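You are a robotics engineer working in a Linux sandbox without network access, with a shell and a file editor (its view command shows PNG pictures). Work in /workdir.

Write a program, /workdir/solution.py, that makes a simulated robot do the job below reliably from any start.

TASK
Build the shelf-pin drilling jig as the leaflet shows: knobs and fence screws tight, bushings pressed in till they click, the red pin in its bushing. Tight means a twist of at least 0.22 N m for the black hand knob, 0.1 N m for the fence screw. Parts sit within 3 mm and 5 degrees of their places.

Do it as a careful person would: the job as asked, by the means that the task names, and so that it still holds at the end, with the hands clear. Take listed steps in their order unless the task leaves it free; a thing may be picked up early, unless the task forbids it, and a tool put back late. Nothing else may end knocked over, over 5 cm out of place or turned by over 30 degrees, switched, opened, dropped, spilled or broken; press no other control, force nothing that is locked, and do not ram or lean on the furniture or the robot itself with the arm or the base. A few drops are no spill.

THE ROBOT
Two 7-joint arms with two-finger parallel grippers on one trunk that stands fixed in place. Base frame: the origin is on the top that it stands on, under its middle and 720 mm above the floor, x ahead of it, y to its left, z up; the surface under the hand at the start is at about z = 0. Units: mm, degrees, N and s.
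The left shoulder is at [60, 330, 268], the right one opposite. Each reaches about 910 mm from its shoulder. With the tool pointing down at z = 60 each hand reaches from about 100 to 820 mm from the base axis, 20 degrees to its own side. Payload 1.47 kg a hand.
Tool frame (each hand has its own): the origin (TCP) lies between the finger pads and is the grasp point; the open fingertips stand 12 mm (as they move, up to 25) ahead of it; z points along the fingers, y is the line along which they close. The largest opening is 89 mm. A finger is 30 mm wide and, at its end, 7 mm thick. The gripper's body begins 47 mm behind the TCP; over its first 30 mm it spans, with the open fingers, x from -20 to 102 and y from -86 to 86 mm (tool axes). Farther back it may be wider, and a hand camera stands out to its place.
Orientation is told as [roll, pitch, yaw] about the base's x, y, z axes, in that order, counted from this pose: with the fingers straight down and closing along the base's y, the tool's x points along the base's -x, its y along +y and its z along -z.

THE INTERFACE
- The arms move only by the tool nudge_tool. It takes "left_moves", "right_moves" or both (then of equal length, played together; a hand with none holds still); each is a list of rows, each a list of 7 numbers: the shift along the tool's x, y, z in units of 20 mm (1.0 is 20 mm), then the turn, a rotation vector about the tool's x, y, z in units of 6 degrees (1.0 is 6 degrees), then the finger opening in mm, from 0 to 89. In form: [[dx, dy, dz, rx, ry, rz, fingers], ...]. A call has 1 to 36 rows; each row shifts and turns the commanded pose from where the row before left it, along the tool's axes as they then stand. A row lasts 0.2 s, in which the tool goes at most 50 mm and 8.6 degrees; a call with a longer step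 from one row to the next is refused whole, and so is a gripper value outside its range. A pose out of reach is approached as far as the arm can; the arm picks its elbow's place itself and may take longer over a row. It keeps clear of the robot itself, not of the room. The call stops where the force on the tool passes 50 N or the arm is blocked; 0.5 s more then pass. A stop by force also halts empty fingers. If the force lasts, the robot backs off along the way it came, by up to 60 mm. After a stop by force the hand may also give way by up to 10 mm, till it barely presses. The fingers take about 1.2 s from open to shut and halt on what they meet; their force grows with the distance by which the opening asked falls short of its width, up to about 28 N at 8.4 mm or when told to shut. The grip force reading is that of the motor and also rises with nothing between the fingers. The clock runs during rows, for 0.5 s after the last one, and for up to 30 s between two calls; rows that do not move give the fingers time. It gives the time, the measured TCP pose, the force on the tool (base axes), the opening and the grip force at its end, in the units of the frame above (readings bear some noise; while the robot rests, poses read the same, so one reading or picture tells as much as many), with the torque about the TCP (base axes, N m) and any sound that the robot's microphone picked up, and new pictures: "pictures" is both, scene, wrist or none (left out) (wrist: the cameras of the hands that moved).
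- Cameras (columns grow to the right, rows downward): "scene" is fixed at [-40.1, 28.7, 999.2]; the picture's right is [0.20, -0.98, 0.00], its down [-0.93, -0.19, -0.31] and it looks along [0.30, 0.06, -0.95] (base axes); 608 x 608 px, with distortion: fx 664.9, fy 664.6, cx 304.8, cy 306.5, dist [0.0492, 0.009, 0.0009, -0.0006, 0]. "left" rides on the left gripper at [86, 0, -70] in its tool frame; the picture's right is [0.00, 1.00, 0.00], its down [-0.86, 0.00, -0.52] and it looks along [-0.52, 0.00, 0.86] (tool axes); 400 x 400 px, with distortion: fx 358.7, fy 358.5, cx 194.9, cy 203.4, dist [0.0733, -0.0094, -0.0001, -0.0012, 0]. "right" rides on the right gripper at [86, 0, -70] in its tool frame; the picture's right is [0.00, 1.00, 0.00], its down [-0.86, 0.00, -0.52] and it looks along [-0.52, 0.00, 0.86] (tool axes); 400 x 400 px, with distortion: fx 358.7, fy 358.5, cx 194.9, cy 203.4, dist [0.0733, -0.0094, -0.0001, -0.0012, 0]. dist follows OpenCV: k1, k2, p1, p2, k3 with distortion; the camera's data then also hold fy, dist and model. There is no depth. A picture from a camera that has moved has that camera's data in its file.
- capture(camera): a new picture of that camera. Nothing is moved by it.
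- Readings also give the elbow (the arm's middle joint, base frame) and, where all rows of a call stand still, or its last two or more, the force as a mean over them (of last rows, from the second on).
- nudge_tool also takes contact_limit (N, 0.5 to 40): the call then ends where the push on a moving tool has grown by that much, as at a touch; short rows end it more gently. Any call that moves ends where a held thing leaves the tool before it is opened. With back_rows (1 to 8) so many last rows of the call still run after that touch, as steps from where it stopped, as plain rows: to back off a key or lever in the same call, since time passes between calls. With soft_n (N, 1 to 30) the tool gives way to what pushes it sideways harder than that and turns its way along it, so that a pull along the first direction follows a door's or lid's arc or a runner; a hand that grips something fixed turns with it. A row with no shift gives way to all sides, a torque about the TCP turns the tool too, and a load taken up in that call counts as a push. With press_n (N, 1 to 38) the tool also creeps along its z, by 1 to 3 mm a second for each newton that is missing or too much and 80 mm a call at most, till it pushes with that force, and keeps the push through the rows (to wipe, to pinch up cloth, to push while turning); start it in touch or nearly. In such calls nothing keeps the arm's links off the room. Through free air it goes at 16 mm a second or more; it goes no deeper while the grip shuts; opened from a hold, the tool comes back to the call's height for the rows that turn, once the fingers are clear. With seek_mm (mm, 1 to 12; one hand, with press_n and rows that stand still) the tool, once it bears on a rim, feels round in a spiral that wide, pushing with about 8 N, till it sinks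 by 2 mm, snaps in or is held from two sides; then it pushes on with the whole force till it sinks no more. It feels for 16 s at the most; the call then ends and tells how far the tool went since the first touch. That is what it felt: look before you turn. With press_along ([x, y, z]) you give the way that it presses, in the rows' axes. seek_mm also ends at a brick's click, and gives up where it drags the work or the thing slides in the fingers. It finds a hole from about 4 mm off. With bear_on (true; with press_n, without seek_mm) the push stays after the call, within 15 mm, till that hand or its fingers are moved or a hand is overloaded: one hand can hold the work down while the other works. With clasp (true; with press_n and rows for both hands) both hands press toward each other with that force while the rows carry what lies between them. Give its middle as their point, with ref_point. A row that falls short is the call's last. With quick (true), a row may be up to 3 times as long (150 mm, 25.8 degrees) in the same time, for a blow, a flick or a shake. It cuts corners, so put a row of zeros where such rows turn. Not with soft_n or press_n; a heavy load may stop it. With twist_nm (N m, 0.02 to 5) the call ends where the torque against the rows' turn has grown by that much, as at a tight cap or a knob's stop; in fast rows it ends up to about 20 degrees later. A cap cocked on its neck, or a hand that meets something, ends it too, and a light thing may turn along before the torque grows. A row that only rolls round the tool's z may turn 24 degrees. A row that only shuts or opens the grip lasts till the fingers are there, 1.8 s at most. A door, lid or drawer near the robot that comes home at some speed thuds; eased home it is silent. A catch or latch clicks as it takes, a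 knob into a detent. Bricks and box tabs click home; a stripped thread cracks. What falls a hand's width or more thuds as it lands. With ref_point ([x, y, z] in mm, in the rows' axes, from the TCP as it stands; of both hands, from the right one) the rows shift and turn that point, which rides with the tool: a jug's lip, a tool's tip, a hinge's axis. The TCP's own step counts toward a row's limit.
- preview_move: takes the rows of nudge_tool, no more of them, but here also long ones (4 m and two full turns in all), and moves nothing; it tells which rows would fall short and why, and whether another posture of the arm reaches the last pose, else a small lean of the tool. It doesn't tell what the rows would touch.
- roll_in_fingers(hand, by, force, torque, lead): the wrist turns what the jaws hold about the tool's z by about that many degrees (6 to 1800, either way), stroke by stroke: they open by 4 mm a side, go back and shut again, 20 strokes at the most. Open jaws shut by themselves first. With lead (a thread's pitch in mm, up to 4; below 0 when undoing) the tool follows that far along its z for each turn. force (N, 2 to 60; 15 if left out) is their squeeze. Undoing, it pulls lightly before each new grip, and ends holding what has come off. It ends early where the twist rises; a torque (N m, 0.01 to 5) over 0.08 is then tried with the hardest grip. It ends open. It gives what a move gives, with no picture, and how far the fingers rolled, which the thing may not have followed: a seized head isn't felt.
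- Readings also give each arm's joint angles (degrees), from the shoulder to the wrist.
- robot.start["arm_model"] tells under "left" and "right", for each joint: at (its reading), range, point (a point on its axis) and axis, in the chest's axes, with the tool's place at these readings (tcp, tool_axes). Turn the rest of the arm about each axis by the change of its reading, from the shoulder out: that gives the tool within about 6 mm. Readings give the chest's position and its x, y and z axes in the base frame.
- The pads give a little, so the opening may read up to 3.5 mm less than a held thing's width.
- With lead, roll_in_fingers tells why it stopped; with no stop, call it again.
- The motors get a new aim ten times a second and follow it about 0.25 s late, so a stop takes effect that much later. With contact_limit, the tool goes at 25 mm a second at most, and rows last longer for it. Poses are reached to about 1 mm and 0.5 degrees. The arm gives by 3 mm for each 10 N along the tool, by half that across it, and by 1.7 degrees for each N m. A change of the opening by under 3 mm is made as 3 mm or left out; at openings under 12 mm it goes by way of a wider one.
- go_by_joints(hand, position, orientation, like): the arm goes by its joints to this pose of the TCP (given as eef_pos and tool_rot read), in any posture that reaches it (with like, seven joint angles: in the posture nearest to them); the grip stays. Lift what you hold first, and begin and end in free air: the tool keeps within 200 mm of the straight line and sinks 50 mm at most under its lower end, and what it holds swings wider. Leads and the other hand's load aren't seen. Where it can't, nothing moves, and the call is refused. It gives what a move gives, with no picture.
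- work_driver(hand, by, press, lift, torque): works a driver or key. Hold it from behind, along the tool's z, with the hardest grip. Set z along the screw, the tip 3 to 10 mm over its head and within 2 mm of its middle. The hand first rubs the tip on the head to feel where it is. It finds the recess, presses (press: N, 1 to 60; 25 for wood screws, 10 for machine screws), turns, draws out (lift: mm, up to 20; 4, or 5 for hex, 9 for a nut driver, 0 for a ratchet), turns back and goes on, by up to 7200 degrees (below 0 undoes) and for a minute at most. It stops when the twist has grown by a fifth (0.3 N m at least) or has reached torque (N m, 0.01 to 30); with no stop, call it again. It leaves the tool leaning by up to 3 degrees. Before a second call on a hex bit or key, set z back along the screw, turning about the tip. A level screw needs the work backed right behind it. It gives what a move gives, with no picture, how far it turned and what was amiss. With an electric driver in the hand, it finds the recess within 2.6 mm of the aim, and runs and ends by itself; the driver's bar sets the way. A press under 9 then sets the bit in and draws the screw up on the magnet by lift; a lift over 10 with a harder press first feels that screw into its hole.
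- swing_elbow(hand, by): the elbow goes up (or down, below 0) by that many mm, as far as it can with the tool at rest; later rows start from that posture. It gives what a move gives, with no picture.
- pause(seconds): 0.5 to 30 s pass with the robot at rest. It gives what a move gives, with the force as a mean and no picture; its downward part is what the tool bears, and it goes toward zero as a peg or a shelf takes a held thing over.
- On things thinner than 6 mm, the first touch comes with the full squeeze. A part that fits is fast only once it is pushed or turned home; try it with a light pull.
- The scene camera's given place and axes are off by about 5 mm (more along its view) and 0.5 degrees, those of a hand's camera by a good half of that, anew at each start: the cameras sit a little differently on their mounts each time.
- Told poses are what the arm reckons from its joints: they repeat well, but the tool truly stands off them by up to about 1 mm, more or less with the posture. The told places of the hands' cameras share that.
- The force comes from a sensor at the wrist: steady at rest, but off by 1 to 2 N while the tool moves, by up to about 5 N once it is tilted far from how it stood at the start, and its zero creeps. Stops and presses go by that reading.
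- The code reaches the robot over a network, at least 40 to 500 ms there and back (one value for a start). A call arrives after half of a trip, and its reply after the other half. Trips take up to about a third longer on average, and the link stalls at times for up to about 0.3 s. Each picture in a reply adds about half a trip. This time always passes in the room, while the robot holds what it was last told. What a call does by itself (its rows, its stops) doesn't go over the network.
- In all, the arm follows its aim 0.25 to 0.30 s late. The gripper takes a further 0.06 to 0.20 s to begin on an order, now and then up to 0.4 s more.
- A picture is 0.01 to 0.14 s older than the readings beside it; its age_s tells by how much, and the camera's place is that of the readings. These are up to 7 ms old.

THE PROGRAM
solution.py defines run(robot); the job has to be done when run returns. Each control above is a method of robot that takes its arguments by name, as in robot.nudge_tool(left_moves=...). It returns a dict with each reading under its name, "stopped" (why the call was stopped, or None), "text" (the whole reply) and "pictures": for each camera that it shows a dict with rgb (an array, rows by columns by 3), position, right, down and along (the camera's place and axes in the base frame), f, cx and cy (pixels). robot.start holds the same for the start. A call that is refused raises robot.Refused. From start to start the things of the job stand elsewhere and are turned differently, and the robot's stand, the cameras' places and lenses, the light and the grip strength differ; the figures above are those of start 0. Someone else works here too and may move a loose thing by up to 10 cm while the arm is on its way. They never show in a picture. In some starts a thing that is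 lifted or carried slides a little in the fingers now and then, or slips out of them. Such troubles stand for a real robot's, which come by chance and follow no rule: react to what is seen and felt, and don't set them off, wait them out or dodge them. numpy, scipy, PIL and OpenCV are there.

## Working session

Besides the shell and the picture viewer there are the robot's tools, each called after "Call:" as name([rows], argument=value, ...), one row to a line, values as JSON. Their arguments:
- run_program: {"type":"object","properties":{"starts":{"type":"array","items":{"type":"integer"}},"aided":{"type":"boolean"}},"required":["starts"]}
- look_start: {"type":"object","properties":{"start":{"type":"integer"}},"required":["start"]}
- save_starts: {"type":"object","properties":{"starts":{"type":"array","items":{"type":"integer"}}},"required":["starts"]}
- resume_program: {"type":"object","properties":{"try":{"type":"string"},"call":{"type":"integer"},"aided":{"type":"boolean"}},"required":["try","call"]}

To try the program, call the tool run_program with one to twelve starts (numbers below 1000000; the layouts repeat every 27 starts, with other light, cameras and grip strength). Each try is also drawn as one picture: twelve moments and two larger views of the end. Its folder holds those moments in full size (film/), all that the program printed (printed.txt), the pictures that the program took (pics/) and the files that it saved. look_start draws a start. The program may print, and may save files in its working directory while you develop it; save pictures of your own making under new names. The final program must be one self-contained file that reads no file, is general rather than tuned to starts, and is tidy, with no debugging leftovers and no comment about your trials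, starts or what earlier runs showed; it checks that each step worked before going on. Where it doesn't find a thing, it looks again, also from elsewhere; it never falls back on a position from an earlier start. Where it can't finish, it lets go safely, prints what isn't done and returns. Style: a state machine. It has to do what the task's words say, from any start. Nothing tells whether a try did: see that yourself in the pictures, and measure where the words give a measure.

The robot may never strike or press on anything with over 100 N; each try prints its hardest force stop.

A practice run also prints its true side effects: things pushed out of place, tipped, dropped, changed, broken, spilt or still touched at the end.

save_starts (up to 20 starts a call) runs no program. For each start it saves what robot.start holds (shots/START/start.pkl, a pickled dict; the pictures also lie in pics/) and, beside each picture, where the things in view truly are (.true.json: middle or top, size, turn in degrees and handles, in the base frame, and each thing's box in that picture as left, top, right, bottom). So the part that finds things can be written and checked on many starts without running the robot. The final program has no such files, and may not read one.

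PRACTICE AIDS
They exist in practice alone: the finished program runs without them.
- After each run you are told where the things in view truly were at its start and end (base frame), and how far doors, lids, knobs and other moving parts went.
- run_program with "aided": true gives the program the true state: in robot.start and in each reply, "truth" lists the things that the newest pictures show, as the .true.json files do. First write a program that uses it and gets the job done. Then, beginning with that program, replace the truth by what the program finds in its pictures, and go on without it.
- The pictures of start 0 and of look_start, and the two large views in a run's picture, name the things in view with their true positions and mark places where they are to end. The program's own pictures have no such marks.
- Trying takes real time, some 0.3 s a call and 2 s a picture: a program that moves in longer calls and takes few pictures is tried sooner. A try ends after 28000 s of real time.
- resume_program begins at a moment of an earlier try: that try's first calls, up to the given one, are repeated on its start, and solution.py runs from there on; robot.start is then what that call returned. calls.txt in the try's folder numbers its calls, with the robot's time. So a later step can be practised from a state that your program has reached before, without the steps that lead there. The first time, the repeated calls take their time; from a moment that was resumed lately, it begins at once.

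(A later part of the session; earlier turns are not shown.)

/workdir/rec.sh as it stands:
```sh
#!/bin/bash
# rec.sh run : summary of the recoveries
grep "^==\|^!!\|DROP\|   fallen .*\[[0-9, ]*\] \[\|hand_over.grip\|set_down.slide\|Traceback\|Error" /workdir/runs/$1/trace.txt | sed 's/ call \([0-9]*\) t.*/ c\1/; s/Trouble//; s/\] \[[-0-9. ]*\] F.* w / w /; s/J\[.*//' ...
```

```bash
cd /workdir; sed -n 420,760p src/f_build.py
```

```text
            if kind is WASHER:
                tray = self.tray.measured(views, 3)
                self.tray.pose = tray.pose if tray.share > 0.6 else self.tray.pose
            found = find(kind, views, thing.pose[:2], 15, self.pegs, 0.42, [thing], [top] * (top not in kind.tops))
            before, thing = thing, self.revise(thing, found)
            earlier, (_, yaw) = yaw, self.grip_pose(hand, thing)
            if apart(thing.pose, before.pose) < 10 and abs(yaw - earlier) < 25:
                break
        return thing

    def examine_board(self, hand, thing):
        """Measures the guide bar or the fence, and tells whether it lies free, on its side, or on or by something."""
        kind, (place, yaw) = thing.kind, self.grip_pose(hand, thing)
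        views = [self.look_from(hand, place, height, yaw) for height in (LOW, thing.pose[3] + 75)]
        seen = thing.measured(views, 6)
        ends = [spot(seen.pose, 0, end * kind.size[1]) for end in (1, -1)]
        rise = max(seen.pose[3] - kind.size[2], *map(self.floor_at, ends))
        if rise > 0 or self.room_by(hand, thing, seen) < 1:
            found = [fallen(kind, *seen.middle, seen.pose[2], AWRY)] if seen.share > 0.3 else []
        elif kind is FENCE and self.troubles and not seen.shows_holes(views):
            found = [fallen(kind, *seen.middle, seen.pose[2], 90)] if seen.share > 0.55 else []
        else:
            found = [seen] if seen.share > 0.55 and seen.shows_holes(views) else []
        return self.revise(thing, found)

    def room_by(self, hand, board, moved):
        """How much room the fingers would have for a board if it lay where the moved one does."""
        place, yaw = self.grip_pose(hand, moved)
        return self.roomiest_yaw(hand, [place], [yaw], 2 * board.kind.size[0] + 6, [board])[1]

    def fetch(self, hand, kind):
        """Finds a thing of this kind and takes it."""
        self.use(hand, 2 * kind.size[0] + (26 if kind is DRIVER else 11))
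        if hand.is_swung or abs(hand.joints[2]) > 80:
            self.park(hand)
        if kind is WASHER:
            return self.fetch_washer(hand)
        if kind.body and apart(self.next_thing(kind).pose, SHOULDERS[hand.side]) < FOLDED:
            return self.reach_in(hand, self.next_thing(kind))
        thing = self.examine(hand, kind)
        if thing.tilt:
            return self.take_fallen(hand, thing)
        return self.take(hand, thing, *self.grip_pose(hand, thing))

    def get(self, seat):
        """Gives a hand that holds this seat's part upright."""
        if not seat.kind.body and seat.kind is not self.wanted:
            self.use(self.left, WIDE)
            self.jig_views = [self.look_from(self.left, spot(self.bench, *OVERLOOK), HIGH)]
        self.wanted = seat.kind
        for _ in range(8):
            hand = self.hand_for(seat.kind)
            if not hand.load:
                if not seat.kind.body:
                    self.use(hand, 60)
                    with suppress(Trouble):
                        self.sight_jig(hand, seat)
                self.fetch(hand, seat.kind)
            elif hand.load.tilt > 70:
                self.hand_over(hand)
            elif hand.load.tilt or hand.load.failures > 1:
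                self.set_down(hand)
            else:
                return hand
        raise Trouble(f"the {seat.kind.name} does not come upright")

    def take(self, hand, thing, place, yaw):
        """Grips a thing from above and lifts it clear."""
        kind = thing.kind
        if self.roomiest_yaw(hand, [place], [yaw], hand.opening, [thing, *self.trays])[1] < 2:
            hand.opening = 2 * kind.size[0] + 6
        self.pinch(hand, thing, place, yaw)
        if abs(hand.width - 2 * kind.size[0]) > 2.5:
            self.doubted.append(thing)
            raise Trouble(f"the fingers missed the {kind.name}")
        if kind in (BAR, FENCE) and not thing.shows_holes([hand.look()]):
            raise Trouble(f"the fingers are not at the middle of the {kind.name}")
        self.lift(hand, thing, AWRY * (kind is LEANING_WASHER or thing.tilt > 0))

    @staticmethod
    def pinch(hand, thing, place, yaw, wary=False):
        """Feels the fingers down round a thing, if wary from above all its neighbours, and shuts them."""
        slack, top = 9 if thing.tilt else 2.5, max(thing.blocks[0].origin[2], PIN_TOP * wary)
        hand.settle((*place[:2], top + 10 + fingertips(hand.opening)), yaw)
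        if hand.slide(place[2], 2, 3) and hand.slide(place[2], 1, 3) and hand.tcp[2] > place[2] + slack:
            raise Trouble(f"the fingers do not get round the {thing.kind.name}")
        hand.grip(0)

    def lift(self, hand, thing, tilt):
        """Lifts the gripped thing, giving way sideways where it sticks."""
        kind, height = thing.kind, hand.aim[2]
        self.things.remove(thing)
        offset = hand.tool.T @ (thing.middle + (0, 0, kind.size[2] / 2) - hand.tcp) * (1, 0, 1)
        hand.load = Load(kind, float(hand.width), offset, thing.pose[2] - hand.yaw, hand.tcp, hand.yaw, tilt)
        for _ in range(6):
            if not hand.slide(height + (90 if kind is DRIVER else 25), 4, 12):
                return
            push = hand.reading("contact_force") * (1, 1, 0)
            hand.glide(hand.aim + push / max(np.linalg.norm(push), 1), 1)
        self.let_go(hand)
        raise Trouble(f"the {kind.name} does not come free")

    @staticmethod
    def let_go(hand, height=LOW):
        load, hand.load = hand.load, None
        hand.grip(min(WIDE, load.width + (26 if load.kind is DRIVER else 9)))
        hand.stand_up()
        hand.slide(hand.aim[2] + 20, 8)
        hand.slide(max(height, hand.aim[2]), 30)

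    def put_back(self, hand):
        """Puts the load down where it came from."""
        load = hand.load
        self.travel(hand, load.origin + (0, 0, 90), load.yaw)
        hand.slide(load.origin[2] - 5, 2, 4)
        self.let_go(hand)

    # ------------------------------------------------------------ things that have fallen over

    def examine_fallen(self, hand, thing):
        """Measures a round part that may have fallen, from all sides on which the hand has room."""
        kind, place, (low, high) = thing.kind, thing.middle + (0, 0, 115), hand.yaw_range(thing.middle)
        yaws = [yaw for yaw in np.linspace(high - 5, low + 55, 4)
                if self.roomiest_yaw(hand, [place], [yaw], hand.opening, [thing])[1] > 8]
        views = [self.look_from(hand, place, place[2], yaw) for yaw in yaws] or [self.look_from(hand, place, HIGH)]
        tops, masks = {*kind.tops, self.floor_at(place) + kind.size[2]}, self.obstacles([thing], 1.5)
        found = find(kind, views, place[:2], 15, self.pegs, 0.4, tops=tops)
        if not found:
            found = [fit_fallen(kind, views, seen.middle, self.floor_at(seen.middle), 0.5, masks)
                     for seen in find_fallen(kind, views, place[:2], 30, self.floor_at, masks)[:1]]
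        return self.revise(thing, found)

    def take_fallen(self, hand, thing):
        """Grips a fallen part so that it can be turned upright; where there is no room for that, grips it anyhow."""
        body, heading = thing.kind.body, thing.pose[2]
        if not body:
            return self.take_board(hand, thing)
        if thing.tilt > 135:
            point, width, yaws = thing.point(body.free + 6), 2 * body.cylinders[-1][0], range(-450, 91, 10)
        elif thing.tilt > 70:
            point, width = thing.point(body.free + 15), 2 * body.cylinders[-1][0]
            yaws = [hand.allowed_yaw(thing.middle, heading)]
        else:
            point, width = thing.point(6), 2 * thing.kind.size[0]
            yaws = [hand.allowed_yaw(thing.middle, heading + 180)]
        grips = [self.rate_grip(hand, thing, point, yaws, width + spare) for spare in (11, 6)]
        is_neat = max(grips)[0] > 1
        if not is_neat:
            for angle in (*range(0, 360, 30), *(self.jig[2] - heading + np.arange(0, 360, 90))):
                yaw = hand.allowed_yaw(thing.middle, heading + angle)
                grips += [self.rate_grip(hand, thing, thing.middle + aside * turn(yaw)[:, 0], [yaw],
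                                         self.girth(thing, yaw) + 6, 0.5 * (angle % 90 > 0))
                          for aside in range(-12, 13, 3)]
        self.seize(hand, thing, max(grips), width if is_neat else np.inf)

    def take_board(self, hand, thing):
        """Grips a fallen board where there is room, off its middle if it is to go from hand to hand."""
        width, yaws = 2 * thing.kind.size[0], [thing.pose[2] + ALONG]
        grips = [self.rate_grip(hand, thing, thing.middle + along * thing.axes[:, 1] + (0, 0, 4), yaws, width + spare)
                 for along in (60, 0, 30, -30, -60, 80, -80) for spare in (11, 6)]
        is_neat = thing.tilt > AWRY and max(grips[:2])[0] > 1
        if max(grips)[0] < 0.5:
            self.drag(hand, thing)
            raise Trouble(f"the fingers had no room for the {thing.kind.name}")
        self.seize(hand, thing, max(grips[:2] if is_neat else grips), width if is_neat else np.inf)

    def seize(self, hand, thing, grip, width):
        """Takes a fallen part with this grip; its tilt counts as known if the fingers stop at this width."""
        merit, hand.opening, yaw, place = grip
        self.pinch(hand, thing, np.array(place), yaw, wary=merit < 2.5)
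        if hand.width < 3.5:
            self.doubted.append(thing)
            raise Trouble(f"the fingers missed the {thing.kind.name}")
        self.lift(hand, thing, thing.tilt if abs(hand.width - width) < 3 else AWRY)

    def drag(self, hand, thing):
        """Draws a board to its roomier side, with the shut fingers pressing on its top."""
        pose = (*thing.middle[:2], thing.pose[2], thing.middle[2] + thing.kind.size[2] / 2)
        ends = [Thing(thing.kind, (*spot(pose, aside, 0), *pose[2:])) for aside in (18, -18)]
        end, height = max(ends, key=partial(self.room_by, hand, thing)), pose[3] + fingertips(0)
        hand.grip(0)
        self.travel(hand, (*pose[:2], PIN_TOP + 35), pose[2] + ALONG)
        if hand.slide(height - 8, 2, 3) and hand.tcp[2] < height + 12:
            hand.glide(np.array([*end.pose[:2], hand.aim[2]]), 2, 22, press_n=10)
        hand.slide(LOW, 20)

    def reach_in(self, hand, thing):
        """Grips a part that lies close to the arm's own column, with the tool leaning away from that."""
        column = (*SHOULDERS[hand.side], bearing(SHOULDERS[hand.side], thing.middle))
        axes = turn(column[2] - 180) @ DOWN @ turn(-24, "y")
        distance = max(apart(thing.middle, column) + 8, 93)
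        place = np.array([*spot(column, distance, 0), self.floor_at(thing.middle) + 29.5])
        hand.opening = 60
        self.travel(hand, (*spot(column, 205, 0), 190), column[2] - 180)
        hand.swing(place - 70 * axes[:, 2], axes)
        with suppress(OutOfReach):
            hand.glide(place, 3, 4)
        hand.grip(0)
        if hand.width < 3.5:
            self.doubted.append(thing)
            raise Trouble(f"the fingers missed the {thing.kind.name}")
        hand.glide(hand.aim + turn(column[2]) @ (25, 0, 8), 3)
        self.lift(hand, thing, AWRY)
        hand.stand_up()

    @staticmethod
    def girth(thing, yaw):
        """How wide the fingers must open for a fallen round part at this yaw."""
        return 2 * abs((np.vstack(thing.solids()) - thing.middle) @ turn(yaw)[:, 1]).max()

    def rate_grip(self, hand, thing, point, yaws, opening, handicap=0):
        """The merit, the opening, the best yaw and the place of a grip that reaches a little below this point."""
        floor, tips = self.floor_at(thing.middle), fingertips(opening)
        place = np.array([*point[:2], max(point[2] - 6, floor + 3.5) + tips])
        yaw, room = self.roomiest_yaw(hand, [place], yaws, opening, [thing])
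        merit = min(room, 3.4) - apart(point, thing.middle) / 200 - handicap
        return merit, opening, yaw, (*place[:2], max(point[2] - 6, floor - 0.5) + tips)

    def present(self, hand, middle, yaw, axes):
        """Brings the middle of the load to a place, with the tool swung from this yaw to these axes."""
        place = middle - axes @ (hand.load.offset + (0, 0, hand.load.kind.size[2] / 2))
        self.use(hand)
        self.travel(hand, place + (0, 0, 30), yaw)
        hand.swing(hand.aim, axes)
        hand.swing(place, axes)

    def set_down(self, hand):
        """Puts a part down beside the base, swung towards upright if its tilt is known, to be taken anew."""
        load, sign = hand.load, 1 if hand is self.left else -1
        if load.kind.size == WASHER.size:
            return self.lay_flat(hand, spot(self.corner(self.right), 18, 0))
        behind, before = (np.clip(self.jig[0] - 105, 110, 140), 95 * sign, 45), (*spot(self.jig, 100, 0), 75)
        place = np.array(behind if load.kind.body else before)
        lean = min(load.tilt, 40) * (load.tilt > AWRY)
        yaw = 90 * sign - 180 if lean else hand.allowed_yaw(place, ALONG - load.skew * bool(load.kind.body))
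        self.present(hand, place, yaw, turn(yaw) @ DOWN @ turn(lean, "y"))
        hand.slide(hand.aim[2] - place[2] - 2, 1.5, 2.5)
        self.let_go(hand)
        if not load.kind.body:
            return self.survey()
        self.things.insert(0, fallen(load.kind, *place[:2], load.kind.size[2] / 2, 0, AWRY))

    def hand_over(self, giver):
        """One hand holds a fallen part out sideways, and the other takes it by its top."""
        taker, sign, yaw = (self.right, -1, 0) if giver is self.left else (self.left, 1, -360)
        load, kind, lean = giver.load, giver.load.kind, min(giver.load.tilt, 90)
        width, height = 2 * kind.size[0], kind.size[2]
        ahead = fingertips(width) - (min(kind.bite, kind.body.free - 2) if kind.body else kind.bite)
        held = -180 - 90 * sign if kind.body else -180
        self.present(giver, HANDOVER, held, turn(sign * lean, "x") @ turn(held) @ DOWN)
        axes = turn(sign * (lean - load.tilt), "x") @ DOWN
        top = giver.tcp + giver.tool @ (load.offset + (0, 0, height / 2)) - axes[:, 2] * height / 2
        taker.opening = width + 11
        self.travel(taker, top - (ahead + 60) * axes[:, 2], yaw)
        taker.swing(taker.aim, axes)
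        taker.swing(top - (ahead + 18) * axes[:, 2], axes)
        taker.glide(top - ahead * axes[:, 2], 1.5, 4)
        taker.grip(0)
        if abs(taker.width - width) > 2.5:
            taker.grip(width + 11)
            taker.swing(taker.aim - 60 * axes[:, 2], axes)
            giver.load = load._replace(tilt=AWRY)
            raise Trouble(f"the {kind.name} does not go from hand to hand")
        offset = np.array([0, 0, (top - taker.tcp) @ axes[:, 2]])
        origin = load.origin + turn(load.yaw) @ DOWN @ load.offset
        taker.load = Load(kind, width, offset, load.skew, np.array([*origin[:2], height + offset[2]]),
                          taker.allowed_yaw(origin, load.yaw + 180), 0 if kind.body else AWRY)
        self.let_go(giver)
        self.park(giver)
        taker.stand_up()

    # ------------------------------------------------------------ washers that are off their pegs

    def fetch_washer(self, hand):
        """A flat washer is too thin to pinch: it is pushed out over a corner of the tray and taken there."""
        for _ in range(12):
            hand.opening = 34
            washer = self.examine(hand, WASHER)
            if washer.pose[3] == PEG_TOP or washer.kind is LEANING_WASHER or washer.tilt:
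                return self.take(hand, washer, *self.grip_pose(hand, washer))
            if clearance(washer.point(4)[None], self.tray.blocks) > 0:
                raise Trouble("the washer lies where it cannot be picked up")
            corner = self.corner(hand)
            inward, aside = turn(corner[2])[:2, :2].T @ (washer.pose[:2] - corner[:2])
            if inward < CORNER_GOAL + 2.5 and abs(aside) < 4:
                return self.take(hand, washer, *self.corner_grip(hand, corner)[:2])
            self.push(hand, washer, spot(corner, CORNER_GOAL, 0))
        raise Trouble("the washer does not get to the tray's corner")

    def corner(self, hand):
        """The roomier of the tray's corners by the pegs, with the heading that points into the tray."""
        pose, (width, length, _) = self.tray.pose, PARTS_TRAY.size
        corners = [(*spot(pose, -width, -sign * length), pose[2] + 45 * sign) for sign in (1, -1)]
        return max(corners, key=lambda corner: self.corner_grip(hand, corner)[2])

    def corner_grip(self, hand, corner):
        place = np.array([*spot(corner, -4.2, 0), PARTS_TRAY.size[2] - 3.3 + fingertips(24)])
        washers = [thing for thing in self.things if thing.kind.size == WASHER.size]
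        return place, *self.roomiest_yaw(hand, [place], corner[2] + HALF_TURNS, 34, [self.tray, *washers])

    def lay_flat(self, hand, place):
        """Puts down on the tray a washer that is held aslant."""
        top = PARTS_TRAY.size[2] + WASHER.size[2]
        self.travel(hand, (*place, top + 40), ALONG)
        hand.slide(top + 2 - hand.load.offset[2], 1, 1.5)
        self.let_go(hand, 0)
        self.things.insert(0, Thing(WASHER, (*place, 0, top)))

    def push(self, hand, washer, goal):
        """Pushes a flat washer one straight stretch towards the goal, with the side of the shut fingers."""
        others = [(*thing.pose[:2], thing.kind.size[0])
                  for thing in self.things if thing.is_round and thing is not washer]
        posts = np.array([(*peg, PEG_RADIUS) for peg in self.pegs] + others)
        height = PARTS_TRAY.size[2] + fingertips(0)
        for end, side in plan_pushes(washer.pose[:2], goal, self.tray.pose, posts):
            heading = bearing(washer.pose, end)
            first, last = (np.array([*spot((*place[:2], heading), -behind, side), height])
                           for place, behind in ((washer.pose, 23), (end, 19)))
            yaw, room = self.roomiest_yaw(hand, [first, last], heading + ALONG + HALF_TURNS, 0, [washer, self.tray])
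            if room > 0.5:
                break
        else:
            raise Trouble("there is no room to push the washer")
        hand.opening = 0
        self.travel(hand, first + (0, 0, 50), yaw)
        hand.settle(first + (0, 0, 15), yaw)
        hand.slide(height - 3, 1, 2)
        if hand.tcp[2] > height + 0.7:
            raise Trouble("the fingers do not get behind the washer")
        if hand.tcp[2] > height - 1.8:
            hand.glide(hand.aim + (*(last - hand.tcp)[:2], 0), 3, 22, press_n=3)
        else:
            hand.settle(first, yaw)
            hand.glide(hand.aim + 12 * turn(heading)[:, 0], 2, 8)
        washer.pose[:2] = spot((*hand.tcp[:2], heading), 19, -side)
        hand.glide(np.array([*spot((*hand.aim[:2], heading), -2, 0), height + 6]), 3)
        hand.slide(height + 50, 20)

    # ------------------------------------------------------------ putting things in place

    @staticmethod
```

```bash
cd /workdir; sed -n 760,1040p src/f_build.py
```

```text
    @staticmethod
    def sight_load(hand, view, expected):
        """Notes how the load has shifted; one view cannot tell along from down, so down is taken till it is felt."""
        load, is_felt = hand.load, hand.load.failures > 0
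        free = 1, is_felt, not expected.is_round, not is_felt
        pose, share = fit_held(view, load.kind.outlines, expected.pose, free)
        if share > 0.65:
            x, y, z = view.tool.T @ (pose - expected.pose)[[0, 1, 3]]
            hand.load = load._replace(offset=load.offset + (x * (abs(x) > 1.8), y, z * (z > 1.8)),
                                      skew=load.skew + pose[2] - expected.pose[2])

    def carry_to(self, hand, seat):
        """Brings the held part over its seat; gives the pose at which it is to go down."""
        view = self.sight_jig(hand, seat)
        expected = self.load_in(hand, view)
        self.sight_load(hand, view, expected)
        pose = self.pose_of(seat)
        if seat.mark:
            outlines, height = seat.mark
            mark, share = fit([view], outlines, (*pose[:3], height), 2, expected.blocks)
            if share > 0.5 and apart(mark, pose) < 1.5:
                pose[:2] = mark[:2]
        return pose

    @staticmethod
    def insert(hand, pose, rim):
        """Feels the held thing past the rim, trying round about, and lowers it till it rests."""
        load = hand.load
        yaw = hand.yaw if Thing(load.kind, pose).is_round else pose[2] - load.skew
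        offset = turn(yaw) @ DOWN @ load.offset
        is_plug = load.kind in (BUSHING, PIN, FENCE, SCREW)
        height = rim + 10
        for peck in PECKS[:2] if is_plug else PECKS:
            hand.settle(np.array([*(pose[:2] + peck), height]) - offset, yaw)
            rests = hand.slide(max(rim - 6, pose[3] - 4) - offset[2], 0.8, 2.5)
            if rests and is_plug and hand.tcp[2] + offset[2] > pose[3] + 1:
                hand.seek()
            if not rests or pose[3] + 1.8 < hand.tcp[2] + offset[2] < rim - 2.2:
                rests = hand.slide(pose[3] - 5 - offset[2], 3, 5)
            top = hand.tcp[2] + offset[2]
            if not rests:
                raise Trouble(f"the seat of the {load.kind.name} is not felt")
            if top < max(rim - 5, pose[3] + 1.8):
                return top
            height = max(top, rim) + 3
            hand.slide(height - offset[2], 3)
        hand.load = load._replace(offset=load.offset + (0, 0, np.clip(top - rim, -4, 8)), failures=load.failures + 1)
        raise Trouble(f"the {load.kind.name} does not go in")

    def set_on(self, seat):
        """Sets a part on its seat, unless that is done and only the check is due; gives the hand that is there."""
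        if seat is self.unchecked:
            return self.left
        hand = self.get(seat)
        pose = self.carry_to(hand, seat)
        self.insert(hand, pose + (0, 0, 0, 7.5 * (seat.kind is KNOB)), seat.rim)
        if seat.kind is KNOB:
            hand.slide(hand.aim[2] - 2.3, 1)
            hand.roll(min(240, hand.yaw - hand.yaw_range(pose)[0] - 5), 15, twist_nm=0.2)
        self.unchecked = seat
        self.let_go(hand, 0 if seat.kind in (BUSHING, SCREW) else LOW)
        return hand

    def confirm(self, seat, is_there):
        self.unchecked = None
        if not is_there:
            raise Trouble(f"the {seat.kind.name} is not on its seat")
        self.seated.append(seat)

    def fit_part(self, seat):
        """Sets a part on its seat and sees that it is there. A knob is only started on its thread."""
        self.confirm(seat, self.is_seen_on(self.set_on(seat), seat, 6.5 * (seat.kind is KNOB)))

    def set_screw(self, seat):
        """Drops a screw into its hole and feels that it stands there."""
        self.confirm(seat, abs(self.press(self.set_on(seat), seat, 0)[0] - seat.top) < 2.5)

    def press(self, hand, seat, force):
        """Touches a part with the shut fingers, and presses on it; gives its height and whether it clicked."""
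        self.use(hand)
        hand.opening = 0
        place = self.pose_of(seat)
        self.travel(hand, (*place[:2], seat.top + 14 + fingertips(0)), place[2] + ALONG)
        hand.grip(0)
        if hand.slide(seat.top - 5 + fingertips(0), 1, 3) and force:
            hand.slide(hand.aim[2] - 24, 1, force)
        felt = hand.tcp[2] - fingertips(0), hand.heard_click
        hand.slide(LOW, 30)
        return felt

    def fit_bushing(self, seat):
        """Drops a bushing into its hole and presses it home till it clicks."""
        height, clicked = self.press(self.set_on(seat), seat, 36)
        if height > seat.top + 0.6 and not clicked:
            raise Trouble("the bushing did not click")
        self.confirm(seat, height > seat.top - 3)

    def tighten_knob(self, seat):
        """Runs a knob down and tightens it, while the other hand holds the jig by the guide bar."""
        hand, helper = (self.left, self.right) if seat.y > 0 else (self.right, self.left)
        self.use(helper, 54)
        hold = BAR_SEAT._replace(y=-np.sign(seat.y) * 80)
        self.sight_jig(helper, hold)
        x, y, heading, _ = self.pose_of(hold)
        yaw = heading + (ALONG if helper is self.left else ALONG - 180)
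        self.travel(helper, (x, y, BAR_TOP + 35), yaw)
        helper.settle(np.array([x, y, BAR_TOP + 32]), yaw)
        if helper.slide(BAR_TOP - 14 + fingertips(36), 3, 5):
            raise Trouble("the fingers do not get round the guide bar")
        helper.grip(0)
        hand.opening = 45
        place = self.pose_of(seat)
        first = hand.yaw_range(place)[1] - 15
        view = self.look_from(hand, place, LOW, first)
        knob = Thing(KNOB, place + (0, 0, 0, 7))
        jig, share = self.fit_jig(view, self.jig, 4, knob.blocks)
        if share > 0.5:
            place = spot(jig, seat.x, seat.y)
        hand.settle(np.array([*place[:2], KNOB_TOP + 40]), first)
        if hand.slide(KNOB_TOP + 15, 3, 5):
            raise Trouble("the fingers do not get round the knob")
        twist = self.screw_down(hand)
        hand.slide(LOW, 20)
        helper.grip(54)
        helper.slide(LOW, 20)
        self.park(helper)
        if twist < 0.27:
            raise Trouble("the knob is not tight")
        if abs(self.press(hand, seat, 0)[0] - KNOB_TOP) > 1.5:
            raise Trouble("the knob is not down")

    @staticmethod
    def screw_down(hand):
        """Turns the knob stroke by stroke till it is tight; gives the greatest twist."""
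        first, height, snug, greatest = hand.yaw, hand.aim[2], False, 0
        for _ in range(18):
            slack = hand.twist
            hand.grip(0)
            if abs(hand.width - 2 * KNOB.size[0]) > 2.5:
                raise Trouble("the fingers missed the knob")
            if snug:
                while greatest < KNOB_TWIST and first - hand.yaw < 2 * LOBE:
                    hand.roll(5, 5)
                    greatest = max(greatest, hand.twist - slack)
            else:
                hand.slide(height - 1, 1)
                hand.roll(5 * LOBE, twist_nm=0.1)
            snug = snug or bool(hand.reply["stopped"])
            hand.grip(45)
            if greatest > 0.27:
                break
            hand.slide(height, 2)
            hand.roll(-LOBE * np.floor((first + 10 - hand.yaw) / LOBE))
            first = hand.yaw
        return greatest

    # ------------------------------------------------------------ the driver

    def take_driver(self):
        if not self.right.load:
            self.fetch(self.right, DRIVER)
            self.stand = self.stand or self.right.load

    def sight_bit(self, view):
        """Takes the held driver to be where its bit is, which is in line with both ends of its panel."""
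        hand, length = self.right, DRIVER.size[2]
        pose = np.array([*view.tcp[:2], *self.load_in(hand, view).pose[2:]])
        slid, share = fit_held(view, DRIVER.outlines[:1], pose, (1, 0, 1, 1))
        if share > 0.6 and slid[3] < pose[3] - 2:
            pose[3] = slid[3]
        (upper, one), (lower, other) = (fit([view], [end], pose, 4, free=(1, 1, 1, 0)) for end in DRIVER.outlines)
        if min(one, other) > 0.6:
            tip = lower + (lower - upper) * (length - PANEL_FOOT) / (PANEL_FOOT - PANEL_TOP)
            offset = view.tool.T @ ((*tip[:2], pose[3] - length) - view.tcp) - (0, 0, length)
            hand.load = hand.load._replace(offset=offset)

    def drive_screw(self, seat):
        """Sets the bit on a screw and runs the driver till its clutch clicks."""
        hand = self.right
        self.take_driver()
        for peck in PECKS[:7]:
            self.sight_bit(self.sight_jig(hand, seat, HIGH - 20))
            pose = self.pose_of(seat)
            yaw = pose[2] + ALONG
            tip = turn(yaw) @ DOWN @ (hand.load.offset + (0, 0, DRIVER.size[2]))
            hand.settle(np.array([*(pose[:2] + 2 * peck), LOOSE_SCREW_TOP + 12]) - tip, yaw)
            hand.slide(FENCE_TOP - 3 - tip[2], 1, 3)
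            touch = hand.tcp[2]
            hand.slide(hand.aim[2] + 7, 3)
            hand.note(self.robot.work_driver(hand=hand.side, by=3600, press=12, lift=4, torque=0.3), astray=True)
            done = hand.heard_click and hand.tcp[2] < max(SCREW_TOP - 1 - tip[2], touch - 4.5)
            hand.slide(hand.aim[2] + 20, 4)
            if done:
                return
        raise Trouble("the screw is not tight")

    def stow_driver(self):
        """Puts the driver's bit back into the hole in the middle of its stand."""
        hand, taken = self.right, self.stand
        self.take_driver()
        view = self.look_from(hand, taken.origin, HIGH - 20, taken.yaw)
        self.sight_bit(view)
        found = find_round(hole_score, [view], taken.origin[:2], 20, STAND_TOP)
        if not found:
            raise Trouble("the driver's stand is not where it was")
        pose = np.array([*found[0][0][:2], taken.yaw + taken.skew, DRIVER_TOP])
        if self.insert(hand, pose, STAND_TOP + DRIVER.size[2]) > DRIVER_TOP + 25:
            raise Trouble("the driver does not go into its stand")
        self.let_go(hand, HIGH)
        self.things.append(Thing(DRIVER, pose))

    # ------------------------------------------------------------ the state machine

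    def clear_hands(self):
        for hand in (self.right, self.left):
            self.park(hand)

    def free_hands(self):
        """Lifts the hands off the work, the higher one first; one that has a load keeps it."""
        for hand in sorted((self.left, self.right), key=lambda hand: -hand.aim[2]):
            if not hand.load and hand.aim[2] < LOW - 5:
                hand.grip(min(WIDE, hand.width + 10))
            hand.stand_up()
            if hand.aim[2] < LOW - 5:
                hand.slide(LOW, 10)
            if not (hand.load and hand.load.kind is DRIVER):
                self.park(hand)

    def recover(self):
        """Frees the hands and, unless one of them has a load, looks round anew."""
        self.free_hands()
        if not (self.left.load or self.right.load):
            self.find_jig()
            if self.first_views:
                self.survey()

    def give_up(self):
        """Puts down what is held where it came from, and clears the hands."""
        self.free_hands()
        for hand in (self.left, self.right):
            if hand.load:
                self.put_back(hand)
        self.clear_hands()

    def states(self):
        """The states of the job in the leaflet's order, each with its action."""
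        left, right = self.left, self.right
        states = {"clear the hands": self.clear_hands, "find the jig": self.find_jig,
                  "calibrate the left hand": partial(self.calibrate, left),
                  "calibrate the right hand": partial(self.calibrate, right), "survey the bench": self.survey}
        for name, action, seats in (
                ("fit spacer", self.fit_part, SPACER_SEATS), ("fit guide bar", self.fit_part, [BAR_SEAT]),
                ("fit washer", self.fit_part, WASHER_SEATS), ("start knob", self.fit_part, KNOB_SEATS),
                ("tighten knob", self.tighten_knob, KNOB_SEATS[::-1]),
                ("press in bushing", self.fit_bushing, BUSHING_SEATS), ("fit pin", self.fit_part, [PIN_SEAT]),
                ("fit fence", self.fit_part, [FENCE_SEAT]), ("set screw", self.set_screw, SCREW_SEATS)):
            states.update({f"{name} {number}": partial(action, seat) for number, seat in enumerate(seats, 1)})
        states["take the driver"] = self.take_driver
        states.update({f"drive screw {n}": partial(self.drive_screw, seat) for n, seat in enumerate(SCREW_SEATS, 1)})
        return {**states, "put the driver back": self.stow_driver, "withdraw": self.clear_hands}


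def run(robot):
    """Goes from state to state; a state that fails leads to "recover" and back, or to "give up"."""
    builder = Builder(robot)
    actions = builder.states()
    pending = list(actions)
    actions.update({"recover": builder.recover, "give up": builder.give_up})
    state = pending[0]
    while state != "end":
        try:
            actions[state]()
        except (Trouble, robot.Refused) as trouble:
            print(f"{state}: {trouble}")
            builder.troubles.append(trouble)
            state = "end" if state == "give up" else "recover" if len(builder.troubles) < ATTEMPTS else "give up"
            continue
        if state == pending[0]:
            pending, builder.troubles = pending[1:], []
        state = "end" if state == "give up" or not pending else pending[0]
    print(f'Not done: "{pending[0]}" and all that follows it.' if pending else "The jig is built.")
```

```bash
cd /workdir; cat src/e_hand.py; cat src/a_head.py
```

```text
# ---------------------------------------------------------------- the hands

DOWN = np.diag([-1.0, 1.0, -1.0])
SHOULDERS = {"left": (60, 330), "right": (60, -330)}
WIDE, ALONG = 89, -90
LOW, HIGH = 160, 320
FOLDED, STRETCHED = 188, 700
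PARKS = {"left": (300, 540, HIGH), "right": (300, -540, HIGH)}
PARKED_JOINTS = {"left": [10, -42, -36, 129, -23, 87, 73], "right": [10, -42, -36, 129, -23, 87, -107]}

# A held thing: its kind, its width between the fingers, where the middle of its top lies in tool axes,
# its heading less the tool's yaw, the hand's place and yaw when it took the thing, its tilt (AWRY
# if that is not known), and how often it has failed to go into its seat.
Load = namedtuple("Load", "kind width offset skew origin yaw tilt failures", defaults=[0, 0])
AWRY = 1


def fingertips(opening):
    """How far the fingertips stand ahead of the TCP."""
    return np.interp(opening, (28, 36, 45, 60, 89), (25.2, 24.6, 23.5, 21.2, 12.3))


def hand_shape(opening):
    """Points that fill the fingers and the body of a hand, in tool axes."""
    half, tip = opening / 2, fingertips(opening)
    finger = np.vstack([lattice((-14.5, half, tip - 7.5), (14.5, half + 7, tip), 4),
                        lattice((-15, half, tip - 38), (15, half + 13.5, tip - 7.5), 5),
                        lattice((-20, half, -47), (20, half + 24, tip - 38), 12),
                        lattice((-20, 0, -77), (20, half + 42, -47), 12)])
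    return np.vstack([finger, finger * (1, -1, 1), lattice((20, -35, -110), (110, 35, -47), 18),
                      lattice((-45, -45, -250), (45, 45, -77), 30)])


class Hand:
    """An arm with its gripper and its camera. The tool points down unless it is swung; its yaw is not wrapped."""

    def __init__(self, robot, side):
        self.robot, self.side, self.reply = robot, side, robot.start
        self.correction, self.bias, self.lens_to_tcp = np.zeros(6), np.zeros(3), None
        self.aim, self.axes, self.load = self.tcp, self.tool, None
        self.opening, self.is_swung = min(WIDE, float(self.width)), False

    def reading(self, name):
        return np.array(self.reply[f"{self.side}_{name}"], float)

    @property
    def tcp(self):
        return self.reading("eef_pos") - self.bias

    @property
    def tool(self):
        return Rotation.from_euler("xyz", self.reading("tool_rot"), degrees=True).as_matrix() @ DOWN

    @property
    def width(self):
        return self.reading("gripper_width")

    @property
    def twist(self):
        return self.reading("wrist_torque")[2]

    @property
    def heard_click(self):
        return any(sound in str(self.reply.get("heard")) for sound in ("click", "snap"))

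    @property
    def yaw(self):
        """The yaw that is thought commanded, with as many whole turns as the wrist has made."""
        wrist = self.joints[6] * (1 if self.side == "left" else -1)
        near = bearing(SHOULDERS[self.side], self.tcp) - 180 + wrist
        return near + wrap(bearing((0, 0), -self.axes[:2, 0]) - near, 360)

    @property
    def joints(self):
        return self.reading("joint angles")

    @property
    def is_parked(self):
        return np.linalg.norm(self.aim - PARKS[self.side]) < 10

    def reaches(self, place):
        """Whether the arm stretches as far as this place."""
        return np.hypot(apart(place, SHOULDERS[self.side]), place[2] - 32) < STRETCHED

    def yaw_range(self, place):
        """The yaws that the wrist allows over this place."""
        azimuth = bearing(SHOULDERS[self.side], place)
        return azimuth - 345, azimuth - 12

    def allowed_yaw(self, place, yaw):
        """The yaw over this place that comes nearest to the given one."""
        low, high = self.yaw_range(place)
        return np.clip((low + high) / 2 + wrap(yaw - (low + high) / 2, 360), low + 1, high - 1)

    def shape(self, place, axes, opening=None):
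        """Points that fill the hand and its load with the TCP at this place."""
        points = hand_shape(self.width if opening is None else opening)
        if self.load:
            x, y, height = self.load.kind.size
            own = lattice((-x, -y, -height), (x, y, 0), 20) @ (DOWN @ turn(self.load.skew)).T
            points = np.vstack([points, self.load.offset + own])
        return place + points @ axes.T

    def note(self, reply, astray=False):
        """Takes in a reply, draws the pose that is thought commanded towards the measured one, and checks the load."""
        self.reply = reply
        error = Rotation.from_matrix(self.tool @ self.axes.T).as_rotvec()
        astray = astray or np.linalg.norm(self.tcp - self.aim) > 3 or np.degrees(np.linalg.norm(error)) > 4
        if astray or np.linalg.norm(self.reading("contact_force")) < 2.5:
            trust = 1 if astray else 0.5
            self.aim = self.aim + trust * (self.tcp - self.aim)
            self.axes = Rotation.from_rotvec(trust * error).as_matrix() @ self.axes
        if self.load and self.width < self.load.width - 3.5:
            name, self.load = self.load.kind.name, None
            raise Trouble(f"the {name} has slipped from the fingers")

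    def play(self, path, **options):
        """Runs a list of (place, tool axes) as rows; tells whether the robot stopped it."""
        for first in range(0, len(path), 36):
            rows = []
            for place, axes in path[first:first + 36]:
                shift = self.axes.T @ (place - self.aim) / 20
                spin = Rotation.from_matrix(self.axes.T @ axes).as_rotvec(degrees=True) / 6
                rows.append([float(value) for value in (*shift, *spin, self.opening)])
                self.aim, self.axes = place, axes
            self.reply = self.robot.nudge_tool(**{f"{self.side}_moves": rows}, **options)
            if self.reply["stopped"]:
                break
        self.note(self.reply, astray=bool(self.reply["stopped"]))
        return bool(self.reply["stopped"])

    def line(self, waypoints, step, spin=8):
        """The path through a list of (place, yaw), in short enough rows."""
        path, start, yaw = [], self.aim, self.yaw
        for end, end_yaw in waypoints:
            end = np.array(end, float)
            count = int(np.ceil(max(np.linalg.norm(end - start) / step, abs(end_yaw - yaw) / spin, 1)))
            places, yaws = np.linspace(start, end, count + 1)[1:], np.linspace(yaw, end_yaw, count + 1)[1:]
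            path += [(place, turn(angle) @ DOWN) for place, angle in zip(places, yaws)]
            start, yaw = end, end_yaw
        return path

    def follow(self, path, **options):
        """Plays a path till the arm gets to its end or the robot stops it; tells whether it did that."""
        end, axes = path[-1]
        for _ in range(3):
            if self.play(path, **options):
                return True
            gap, path = np.linalg.norm(self.tcp - end), path[-1:]
            if gap < 6:
                return False
            if gap > 40 or np.degrees(Rotation.from_matrix(axes.T @ self.axes).magnitude()) > 8:
                break
        raise OutOfReach(f"the {self.side} hand did not get to its place")

    def move(self, *waypoints, step=40):
        """Goes through free air by a list of (place, yaw)."""
        path = self.line(waypoints, step)
        if self.follow(path + path[-1:]):
            raise Trouble(f"the {self.side} hand was stopped on its way")

    def settle(self, place, yaw):
        """Goes a short way, and corrects till the hand and the foot of its load are measured to be there."""
        place, foot = np.array(place, float), (0, 0, -max(60, self.load.kind.size[2] if self.load else 0))
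        self.move((place, yaw), step=15)
        for _ in range(4):
            shift, error = place - self.tcp, Rotation.from_matrix(turn(yaw) @ DOWN @ self.tool.T).as_rotvec()
            worst = max(np.linalg.norm(shift * (1, 1, 0.5)), np.linalg.norm((shift + np.cross(error, foot))[:2]))
            if worst < 0.5 and np.degrees(np.linalg.norm(error)) < 0.5:
                break
            self.play([(self.aim + 0.6 * shift, Rotation.from_rotvec(0.6 * error).as_matrix() @ self.axes)])

    def glide(self, place, step, limit=None, **options):
        """Goes straight to a place without turning; tells whether a touch of `limit` newtons ended that."""
        places = np.linspace(self.aim, place, int(np.linalg.norm(place - self.aim) / step) + 2)[1:]
        touch = {"contact_limit": limit} if limit else {}
        return self.follow([(place, self.axes) for place in places], **touch, **options)

    def slide(self, height, step, limit=None):
        """Glides up or down."""
        return self.glide(np.array([*self.aim[:2], height]), step, limit)

    def swing(self, place, axes):
        """Goes straight through free air to a pose in which the tool need not point down."""
        spin = Rotation.from_matrix(axes @ self.axes.T).as_rotvec(degrees=True)
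        count = int(max(np.linalg.norm(place - self.aim) / 20, np.linalg.norm(spin) / 5)) + 1
        path = [(self.aim + part * (place - self.aim),
                 Rotation.from_rotvec(part * spin, degrees=True).as_matrix() @ self.axes)
                for part in np.linspace(0, 1, count + 1)[1:]]
        if self.follow(path + path[-1:]):
            raise Trouble(f"the {self.side} hand was stopped on its way")

    def stand_up(self):
        """Draws a swung hand back along its fingers, and points it down again."""
        if self.axes[2, 2] > -0.99:
            with suppress(OutOfReach):
                self.swing(self.aim - 170 * self.axes[:, 2], self.axes)
            self.swing(self.aim, Rotation.align_vectors([0, 0, -1], self.axes[:, 2])[0].as_matrix() @ self.axes)

    def roll(self, angle, spin=23, **options):
        """Turns clockwise, seen from above; tells whether the robot stopped that."""
        angles = np.linspace(0, angle, int(abs(angle) / spin) + 2)[1:]
        return self.play([(self.aim, self.axes @ turn(part)) for part in angles], **options)

    def seek(self):
        """Feels round for a hole with the held thing, and pushes it in."""
        rows = [[0, 0, 0, 0, 0, 0, self.opening]] * 2
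        self.note(self.robot.nudge_tool(**{f"{self.side}_moves": rows}, press_n=6, seek_mm=3), astray=True)

    def take_posture(self, joints):
        """Brings the arm into the posture nearest to these joint angles, with the tool where it is."""
        pose = {"position": self.reading("eef_pos").tolist(), "orientation": self.reading("tool_rot").tolist()}
        self.note(self.robot.go_by_joints(hand=self.side, like=[float(angle) for angle in joints], **pose), astray=True)

    def swing_out(self):
        """Swings the elbow outwards, so that the arm can fold further."""
        if self.joints[2] > -25:
            self.is_swung = True
            self.take_posture(self.joints + (-45 - self.joints[2]) * np.array([-0.7, 0, 1, 0, 1, 0, -0.7]))

    def unwind(self):
        """Gives the parked arm its usual posture, with the elbow out of the other arm's way."""
        self.is_swung = False
        if abs(self.joints - PARKED_JOINTS[self.side]).max() > 15:
            self.take_posture(PARKED_JOINTS[self.side])

    def grip(self, opening):
        self.opening = opening
        self.play([(self.aim, self.axes)])

    def look(self):
        picture = self.robot.capture(camera=self.side)["pictures"][self.side]
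        tcp, half, tip = self.tcp, self.width / 2, fingertips(self.width)
        if self.lens_to_tcp is not None:
            tcp[:2] = (picture["position"] + camera_axes(picture) @ self.lens_to_tcp)[:2]
        margin = 7 if self.lens_to_tcp is None else 1.5
        fingers = [Block(tcp, self.tool, np.array([-15, low, -60]) - margin, np.array([15, high, tip]) + margin)
                   for low, high in ((half, half + 40), (-half - 40, -half))]
        return View(picture, self.correction, tcp, self.tool, fingers)

    def calibrate(self, views, correction):
        """Takes the camera's correction, and ties the pose readings to the camera's poses in these views."""
        matrix = np.vstack([np.c_[np.eye(3, 2), camera_axes(view.picture)] for view in views])
        gaps = np.concatenate([view.tcp - view.picture["position"] for view in views])
        solution = np.linalg.lstsq(matrix, gaps, rcond=None)[0]
        self.correction, self.lens_to_tcp = correction, solution[2:]
        self.shift_readings((*solution[:2], 0))

    def shift_readings(self, excess):
        self.bias, self.aim = self.bias + excess, self.aim - excess
"""Builds the shelf-pin drilling jig with two arms, their wrist cameras and their sense of touch.

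Lengths are in mm, angles in degrees. A pose is (x, y, heading, height of the top). A thing's own y
runs along its length; on the jig, x points from the guide bar to the fence and y to the pin's end.
"""
from collections import namedtuple
from contextlib import suppress
from copy import copy
from functools import cached_property, partial
from operator import itemgetter

import cv2
import numpy as np
from scipy.ndimage import gaussian_filter1d, maximum_filter
from scipy.optimize import minimize
from scipy.spatial.transform import Rotation

# The measures of the kit, on the jig and on the trays.
BAR_X, FENCE_X = -22, 25
STUD_YS, SCREW_YS, BUSHING_YS = (-125, 125), (70, -70), (-80, -48, -16, 16, 48, 80)
BASE_TOP, STUD_TOP, SPACER_TOP, BAR_TOP, WASHER_TOP, KNOB_TOP = 18, 74, 38, 56, 58, 80.5
BUSHING_TOP, PIN_TOP, FENCE_TOP, LOOSE_SCREW_TOP, SCREW_TOP = 65, 82, 34, 44, 38.3
PEGS, PEG_RADIUS, PEG_TOP = [(-26, 30), (-26, -30)], 7, 30
STAND_SIZE, STAND_TOP, DRIVER_TOP, PANEL_TOP, PANEL_FOOT = (35, 52, 70), 70, 226, 29.4, 93.7
LEAFLET_HALF, LEAFLET_LENGTH, LEAFLET_LEAN = 210, 300, 26
LOBE, KNOB_TWIST = 360 / 7, 0.34


class Trouble(Exception):
    """A step did not work."""


class OutOfReach(Trouble):
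    """An arm fell short of its aim."""


def turn(angle, axis="z"):
    return Rotation.from_euler(axis, angle, degrees=True).as_matrix()


def spot(pose, x, y):
    """Where the point (x, y) of a thing with this pose lies."""
    return np.asarray(pose[:2], float) + turn(pose[2])[:2, :2] @ (x, y)


def apart(one, other):
    """The level distance between two places or poses."""
    return np.hypot(one[0] - other[0], one[1] - other[1])


def bearing(start, end):
    return np.degrees(np.arctan2(end[1] - start[1], end[0] - start[0]))


def wrap(angle, period):
    return (angle + period / 2) % period - period / 2


def ramp(value, low, high):
    return np.clip((value - low) / (high - low), 0, 1)


def robust_solve(matrix, values, prior, scale):
    """Least squares that ignores outliers; gives the solution and what it leaves unexplained."""
    weights = np.ones(len(values))
    for width in (4 * scale, 2 * scale, scale, scale, scale):
        weighted = matrix.T * weights
        solution = np.linalg.solve(weighted @ matrix + np.diag(prior), weighted @ values)
        rest = values - matrix @ solution
        weights = 1 / (1 + (rest / width) ** 2) ** 2
    return solution, rest


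# ---------------------------------------------------------------- the space that things take up

Block = namedtuple("Block", "origin axes low high")


def box(pose, size):
    """The block of a thing with this half width, half length and height."""
    return Block(np.array([pose[0], pose[1], pose[3]]), turn(pose[2]), -np.array(size), np.array([*size[:2], 0]))


def post(place, top, radius, height):
    """Blocks that make up an upright cylinder."""
    count = 3 if radius < 20 else 6
    size = radius * np.sin(np.pi / 2 / count), radius * np.cos(np.pi / 2 / count)
    return [box((*place[:2], heading, top), (*np.multiply(size, 1 + 0.7 / count ** 2), height))
            for heading in range(0, 180, 180 // count)]


def swollen(blocks, margin):
    return [block._replace(low=block.low - margin, high=block.high + margin) for block in blocks]


def corners(block, height):
    """The corners of the block's part above this height."""
    points = block.origin + np.stack(np.meshgrid(*zip(block.low, block.high)), -1).reshape(-1, 3) @ block.axes.T
    return points + np.maximum(0, height - points[:, 2:]) * block.axes[:, 2] / block.axes[2, 2]


def lattice(low, high, step):
    """Points that fill the box between two corners."""
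    lines = [np.linspace(a, b, int(abs(b - a) / step) + 2) for a, b in zip(low, high)]
    return np.stack(np.meshgrid(*lines), -1).reshape(-1, 3)


def clearance(points, blocks):
    """The least distance from the points to the blocks, below zero where they reach in."""
    least = np.inf
    for origin, axes, low, high in blocks:
        local = (points - origin) @ axes
        out = np.maximum(low - local, local - high)
        least = min(least, (np.linalg.norm(np.maximum(out, 0), axis=1) + np.minimum(out.max(1), 0)).min())
    return least
```

```bash
cd /workdir; cat src/d_kinds.py | sed -n 1,80p; cat res.py; W=200 ./rec.sh 083_start431 | head -60
```

```text
# ---------------------------------------------------------------- the things of the job

# size: half width, half length and height. tops: the heights at which its top may be met.
# bite: how far below its top the fingertips take it.
Kind = namedtuple("Kind", "name size outlines search tops bite body", defaults=[None])
# A round part: its colour, its cylinders as (radius, depth of the upper end, of the lower end), the
# tilts at which it can lie, and how much of its top end is left free when it is picked up lying.
Body = namedtuple("Body", "colour cylinders tilts free")


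def board(name, size, colour, outlines, bite=0):
    return Kind(name, size, outlines, partial(find_board, size, colour), (size[2],), bite)


def disc(name, radius, score, outlines, tops, bite, body):
    return Kind(name, (radius, radius, body.cylinders[-1][2]), outlines, partial(find_round, score), tops, bite, body)


def holes(radius, ys, x=0, depth=0):
    return [circle(-radius, BRIGHT, centre=(x, y, -depth)) for y in ys]


BASE = board("base", (55, 146, BASE_TOP), "other",
             [rectangle((55, 146), BRIGHT, HIDDEN, 0.4), *holes(3.5, SCREW_YS, FENCE_X, 4)])
BASE_CLOSE_UP = [rectangle((55, 146), BRIGHT, 0, 0.4), *BASE.outlines[1:]]
BAR = board("guide bar", (18, 143, 18), "ruddy",
            [rectangle((18, 143), RED, 18, 0.1), *holes(6.2, BUSHING_YS), *holes(4.4, STUD_YS)], 14)
FENCE = board("fence", (10, 100, 20), "other", [rectangle((10, 100), BRIGHT, HIDDEN, 0.3), *holes(3.3, SCREW_YS)], 12)
BUSHING_TRAY = board("bushing tray", (45, 72.5, 24), "other", [rectangle((45, 72.5), BRIGHT, HIDDEN, 0.3)])
PARTS_TRAY = board("parts tray", (45, 72.5, 18), "other", [rectangle((45, 72.5), BRIGHT, HIDDEN, 0.3)])
SPACER = disc("spacer", 14, spacer_score,
              [circle(13.7, BLUE, HIDDEN, (0, 0, -0.8)), circle(-4.6, BLUE, 0, (0, 0, -0.8))],
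              (20,), 14, Body("blue", [(14, 0, 20)], (90,), 11))
WASHER = disc("washer", 12, washer_score, [circle(11.7, STEEL, 0.3)], (20, PEG_TOP, 2), 5,
              Body("steel", [(12, 0, 2)], (25, 50), 0))
LEANING_WASHER = WASHER._replace(name="leaning washer", outlines=[circle(11.7, STEEL, 0.3, tilt=29)], tops=(25.4,))
KNOB = disc("knob", 17, knob_score, [circle(7.6, BRIGHT), circle(-4.4, BRIGHT)], (22.5,), 13.5,
            Body("dark or brass", [(15.5, 0, 12), (9.5, 12, 22.5)], (53, 90, 180), 14.5))
BUSHING = disc("bushing", 9, bushing_score, [circle(8.6, STEEL, HIDDEN)], (33,), 6.5,
               Body("steel", [(9, 0, 9), (6, 9, 25)], (80, 180), 12))
PIN = disc("pin", 9, pin_score, [circle(9, RED, 13.5, (0, 0, -1.5))], (49,), 13,
           Body("red or steel", [(9, 0, 15), (2.5, 15, 47)], (90, 180), 19))
SCREW = disc("screw", 5.4, screw_score, [circle(5.3, STEEL, HIDDEN, (0, 0, -0.5))], (38,), 7,
             Body("steel", [(5.4, 0, 4), (3, 4, 34)], (84, 180), 11))
DRIVER = Kind("driver", (21, 21, 220), [panel_end(PANEL_TOP, 1), panel_end(PANEL_FOOT, -1)],
              find_driver, (DRIVER_TOP,), 49.5)
UNIT_CIRCLE = circle(1, BRIGHT).points


class Thing:
    """A thing of some kind at some pose. Its colours fit by `score`, and this `share` of its edges shows.

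    If it has fallen, its top leans towards its heading by `tilt`.
    """

    def __init__(self, kind, pose, score=1.0, share=1.0, tilt=0):
        self.kind, self.pose, self.score, self.share, self.tilt = kind, np.array(pose, float), score, share, tilt

    @property
    def is_round(self):
        return self.kind.body is not None

    @property
    def axes(self):
        return turn(self.pose[2]) @ turn(self.tilt, "y")

    def point(self, depth):
        """The point of its axis at this depth below its top."""
        return self.pose[[0, 1, 3]] - depth * self.axes[:, 2]

    @property
    def middle(self):
        return self.point(self.kind.size[2] / 2)

    @property
    def blocks(self):
        x, y, height = self.kind.size
        if self.tilt:
import sys,pickle,os
# res.py run "state" ["stop state"]
os.system('/workdir/build.sh'); n,b=pickle.load(open(f'/workdir/runs/{sys.argv[1]}/states.pkl','rb'))[sys.argv[2]]
open('/workdir/solution.py','a').write(f"\nRESUME=({sys.argv[2]!r},{n},{b!r})\nSTOP_AT={(sys.argv[3] if len(sys.argv)>3 else None)!r}\n"); print('call',n)

import base64
f=f'/workdir/runs/{sys.argv[1]}/firsts.pkl'
if os.path.exists(f): open('/workdir/solution.py','a').write(f"FIRSTS={base64.b64encode(open(f,'rb').read())!r}\n")

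== clear the hands c0
== find the jig c3
== calibrate the left hand c5
== calibrate the right hand c20
== survey the bench c36
== fit spacer 1 c68 ;!! fit spacer 1 ('the fingers missed the spacer')
== fit spacer 1 c112 ;!! fit spacer 1 ('the fingers do not get round the spacer')
== fit spacer 1 c164 ;!! fit spacer 1 ('the fingers do not get round the spacer')
== fit spacer 1 c218 ;!! fit spacer 1 ('the fingers do not get round the spacer')
== fit spacer 1 c271 ;!! fit spacer 1 ('the fingers do not get round the spacer')
== fit spacer 1 c326 ;!! fit spacer 1 ('the fingers do not get round the spacer')
== fit spacer 1 c378 ;!! fit spacer 1 ('the fingers do not get round the spacer')
== fit spacer 1 c430 ;!! fit spacer 1 ('the fingers do not get round the spacer')
== fit spacer 1 c486 ;!! fit spacer 1 ('the fingers do not get round the spacer')
== fit spacer 1 c538 ;!! fit spacer 1 ('the fingers do not get round the spacer')
== fit spacer 1 c594 ;!! fit spacer 1 ('the fingers do not get round the spacer')
== fit spacer 1 c646 ;!! fit spacer 1 ('the fingers do not get round the spacer')
```

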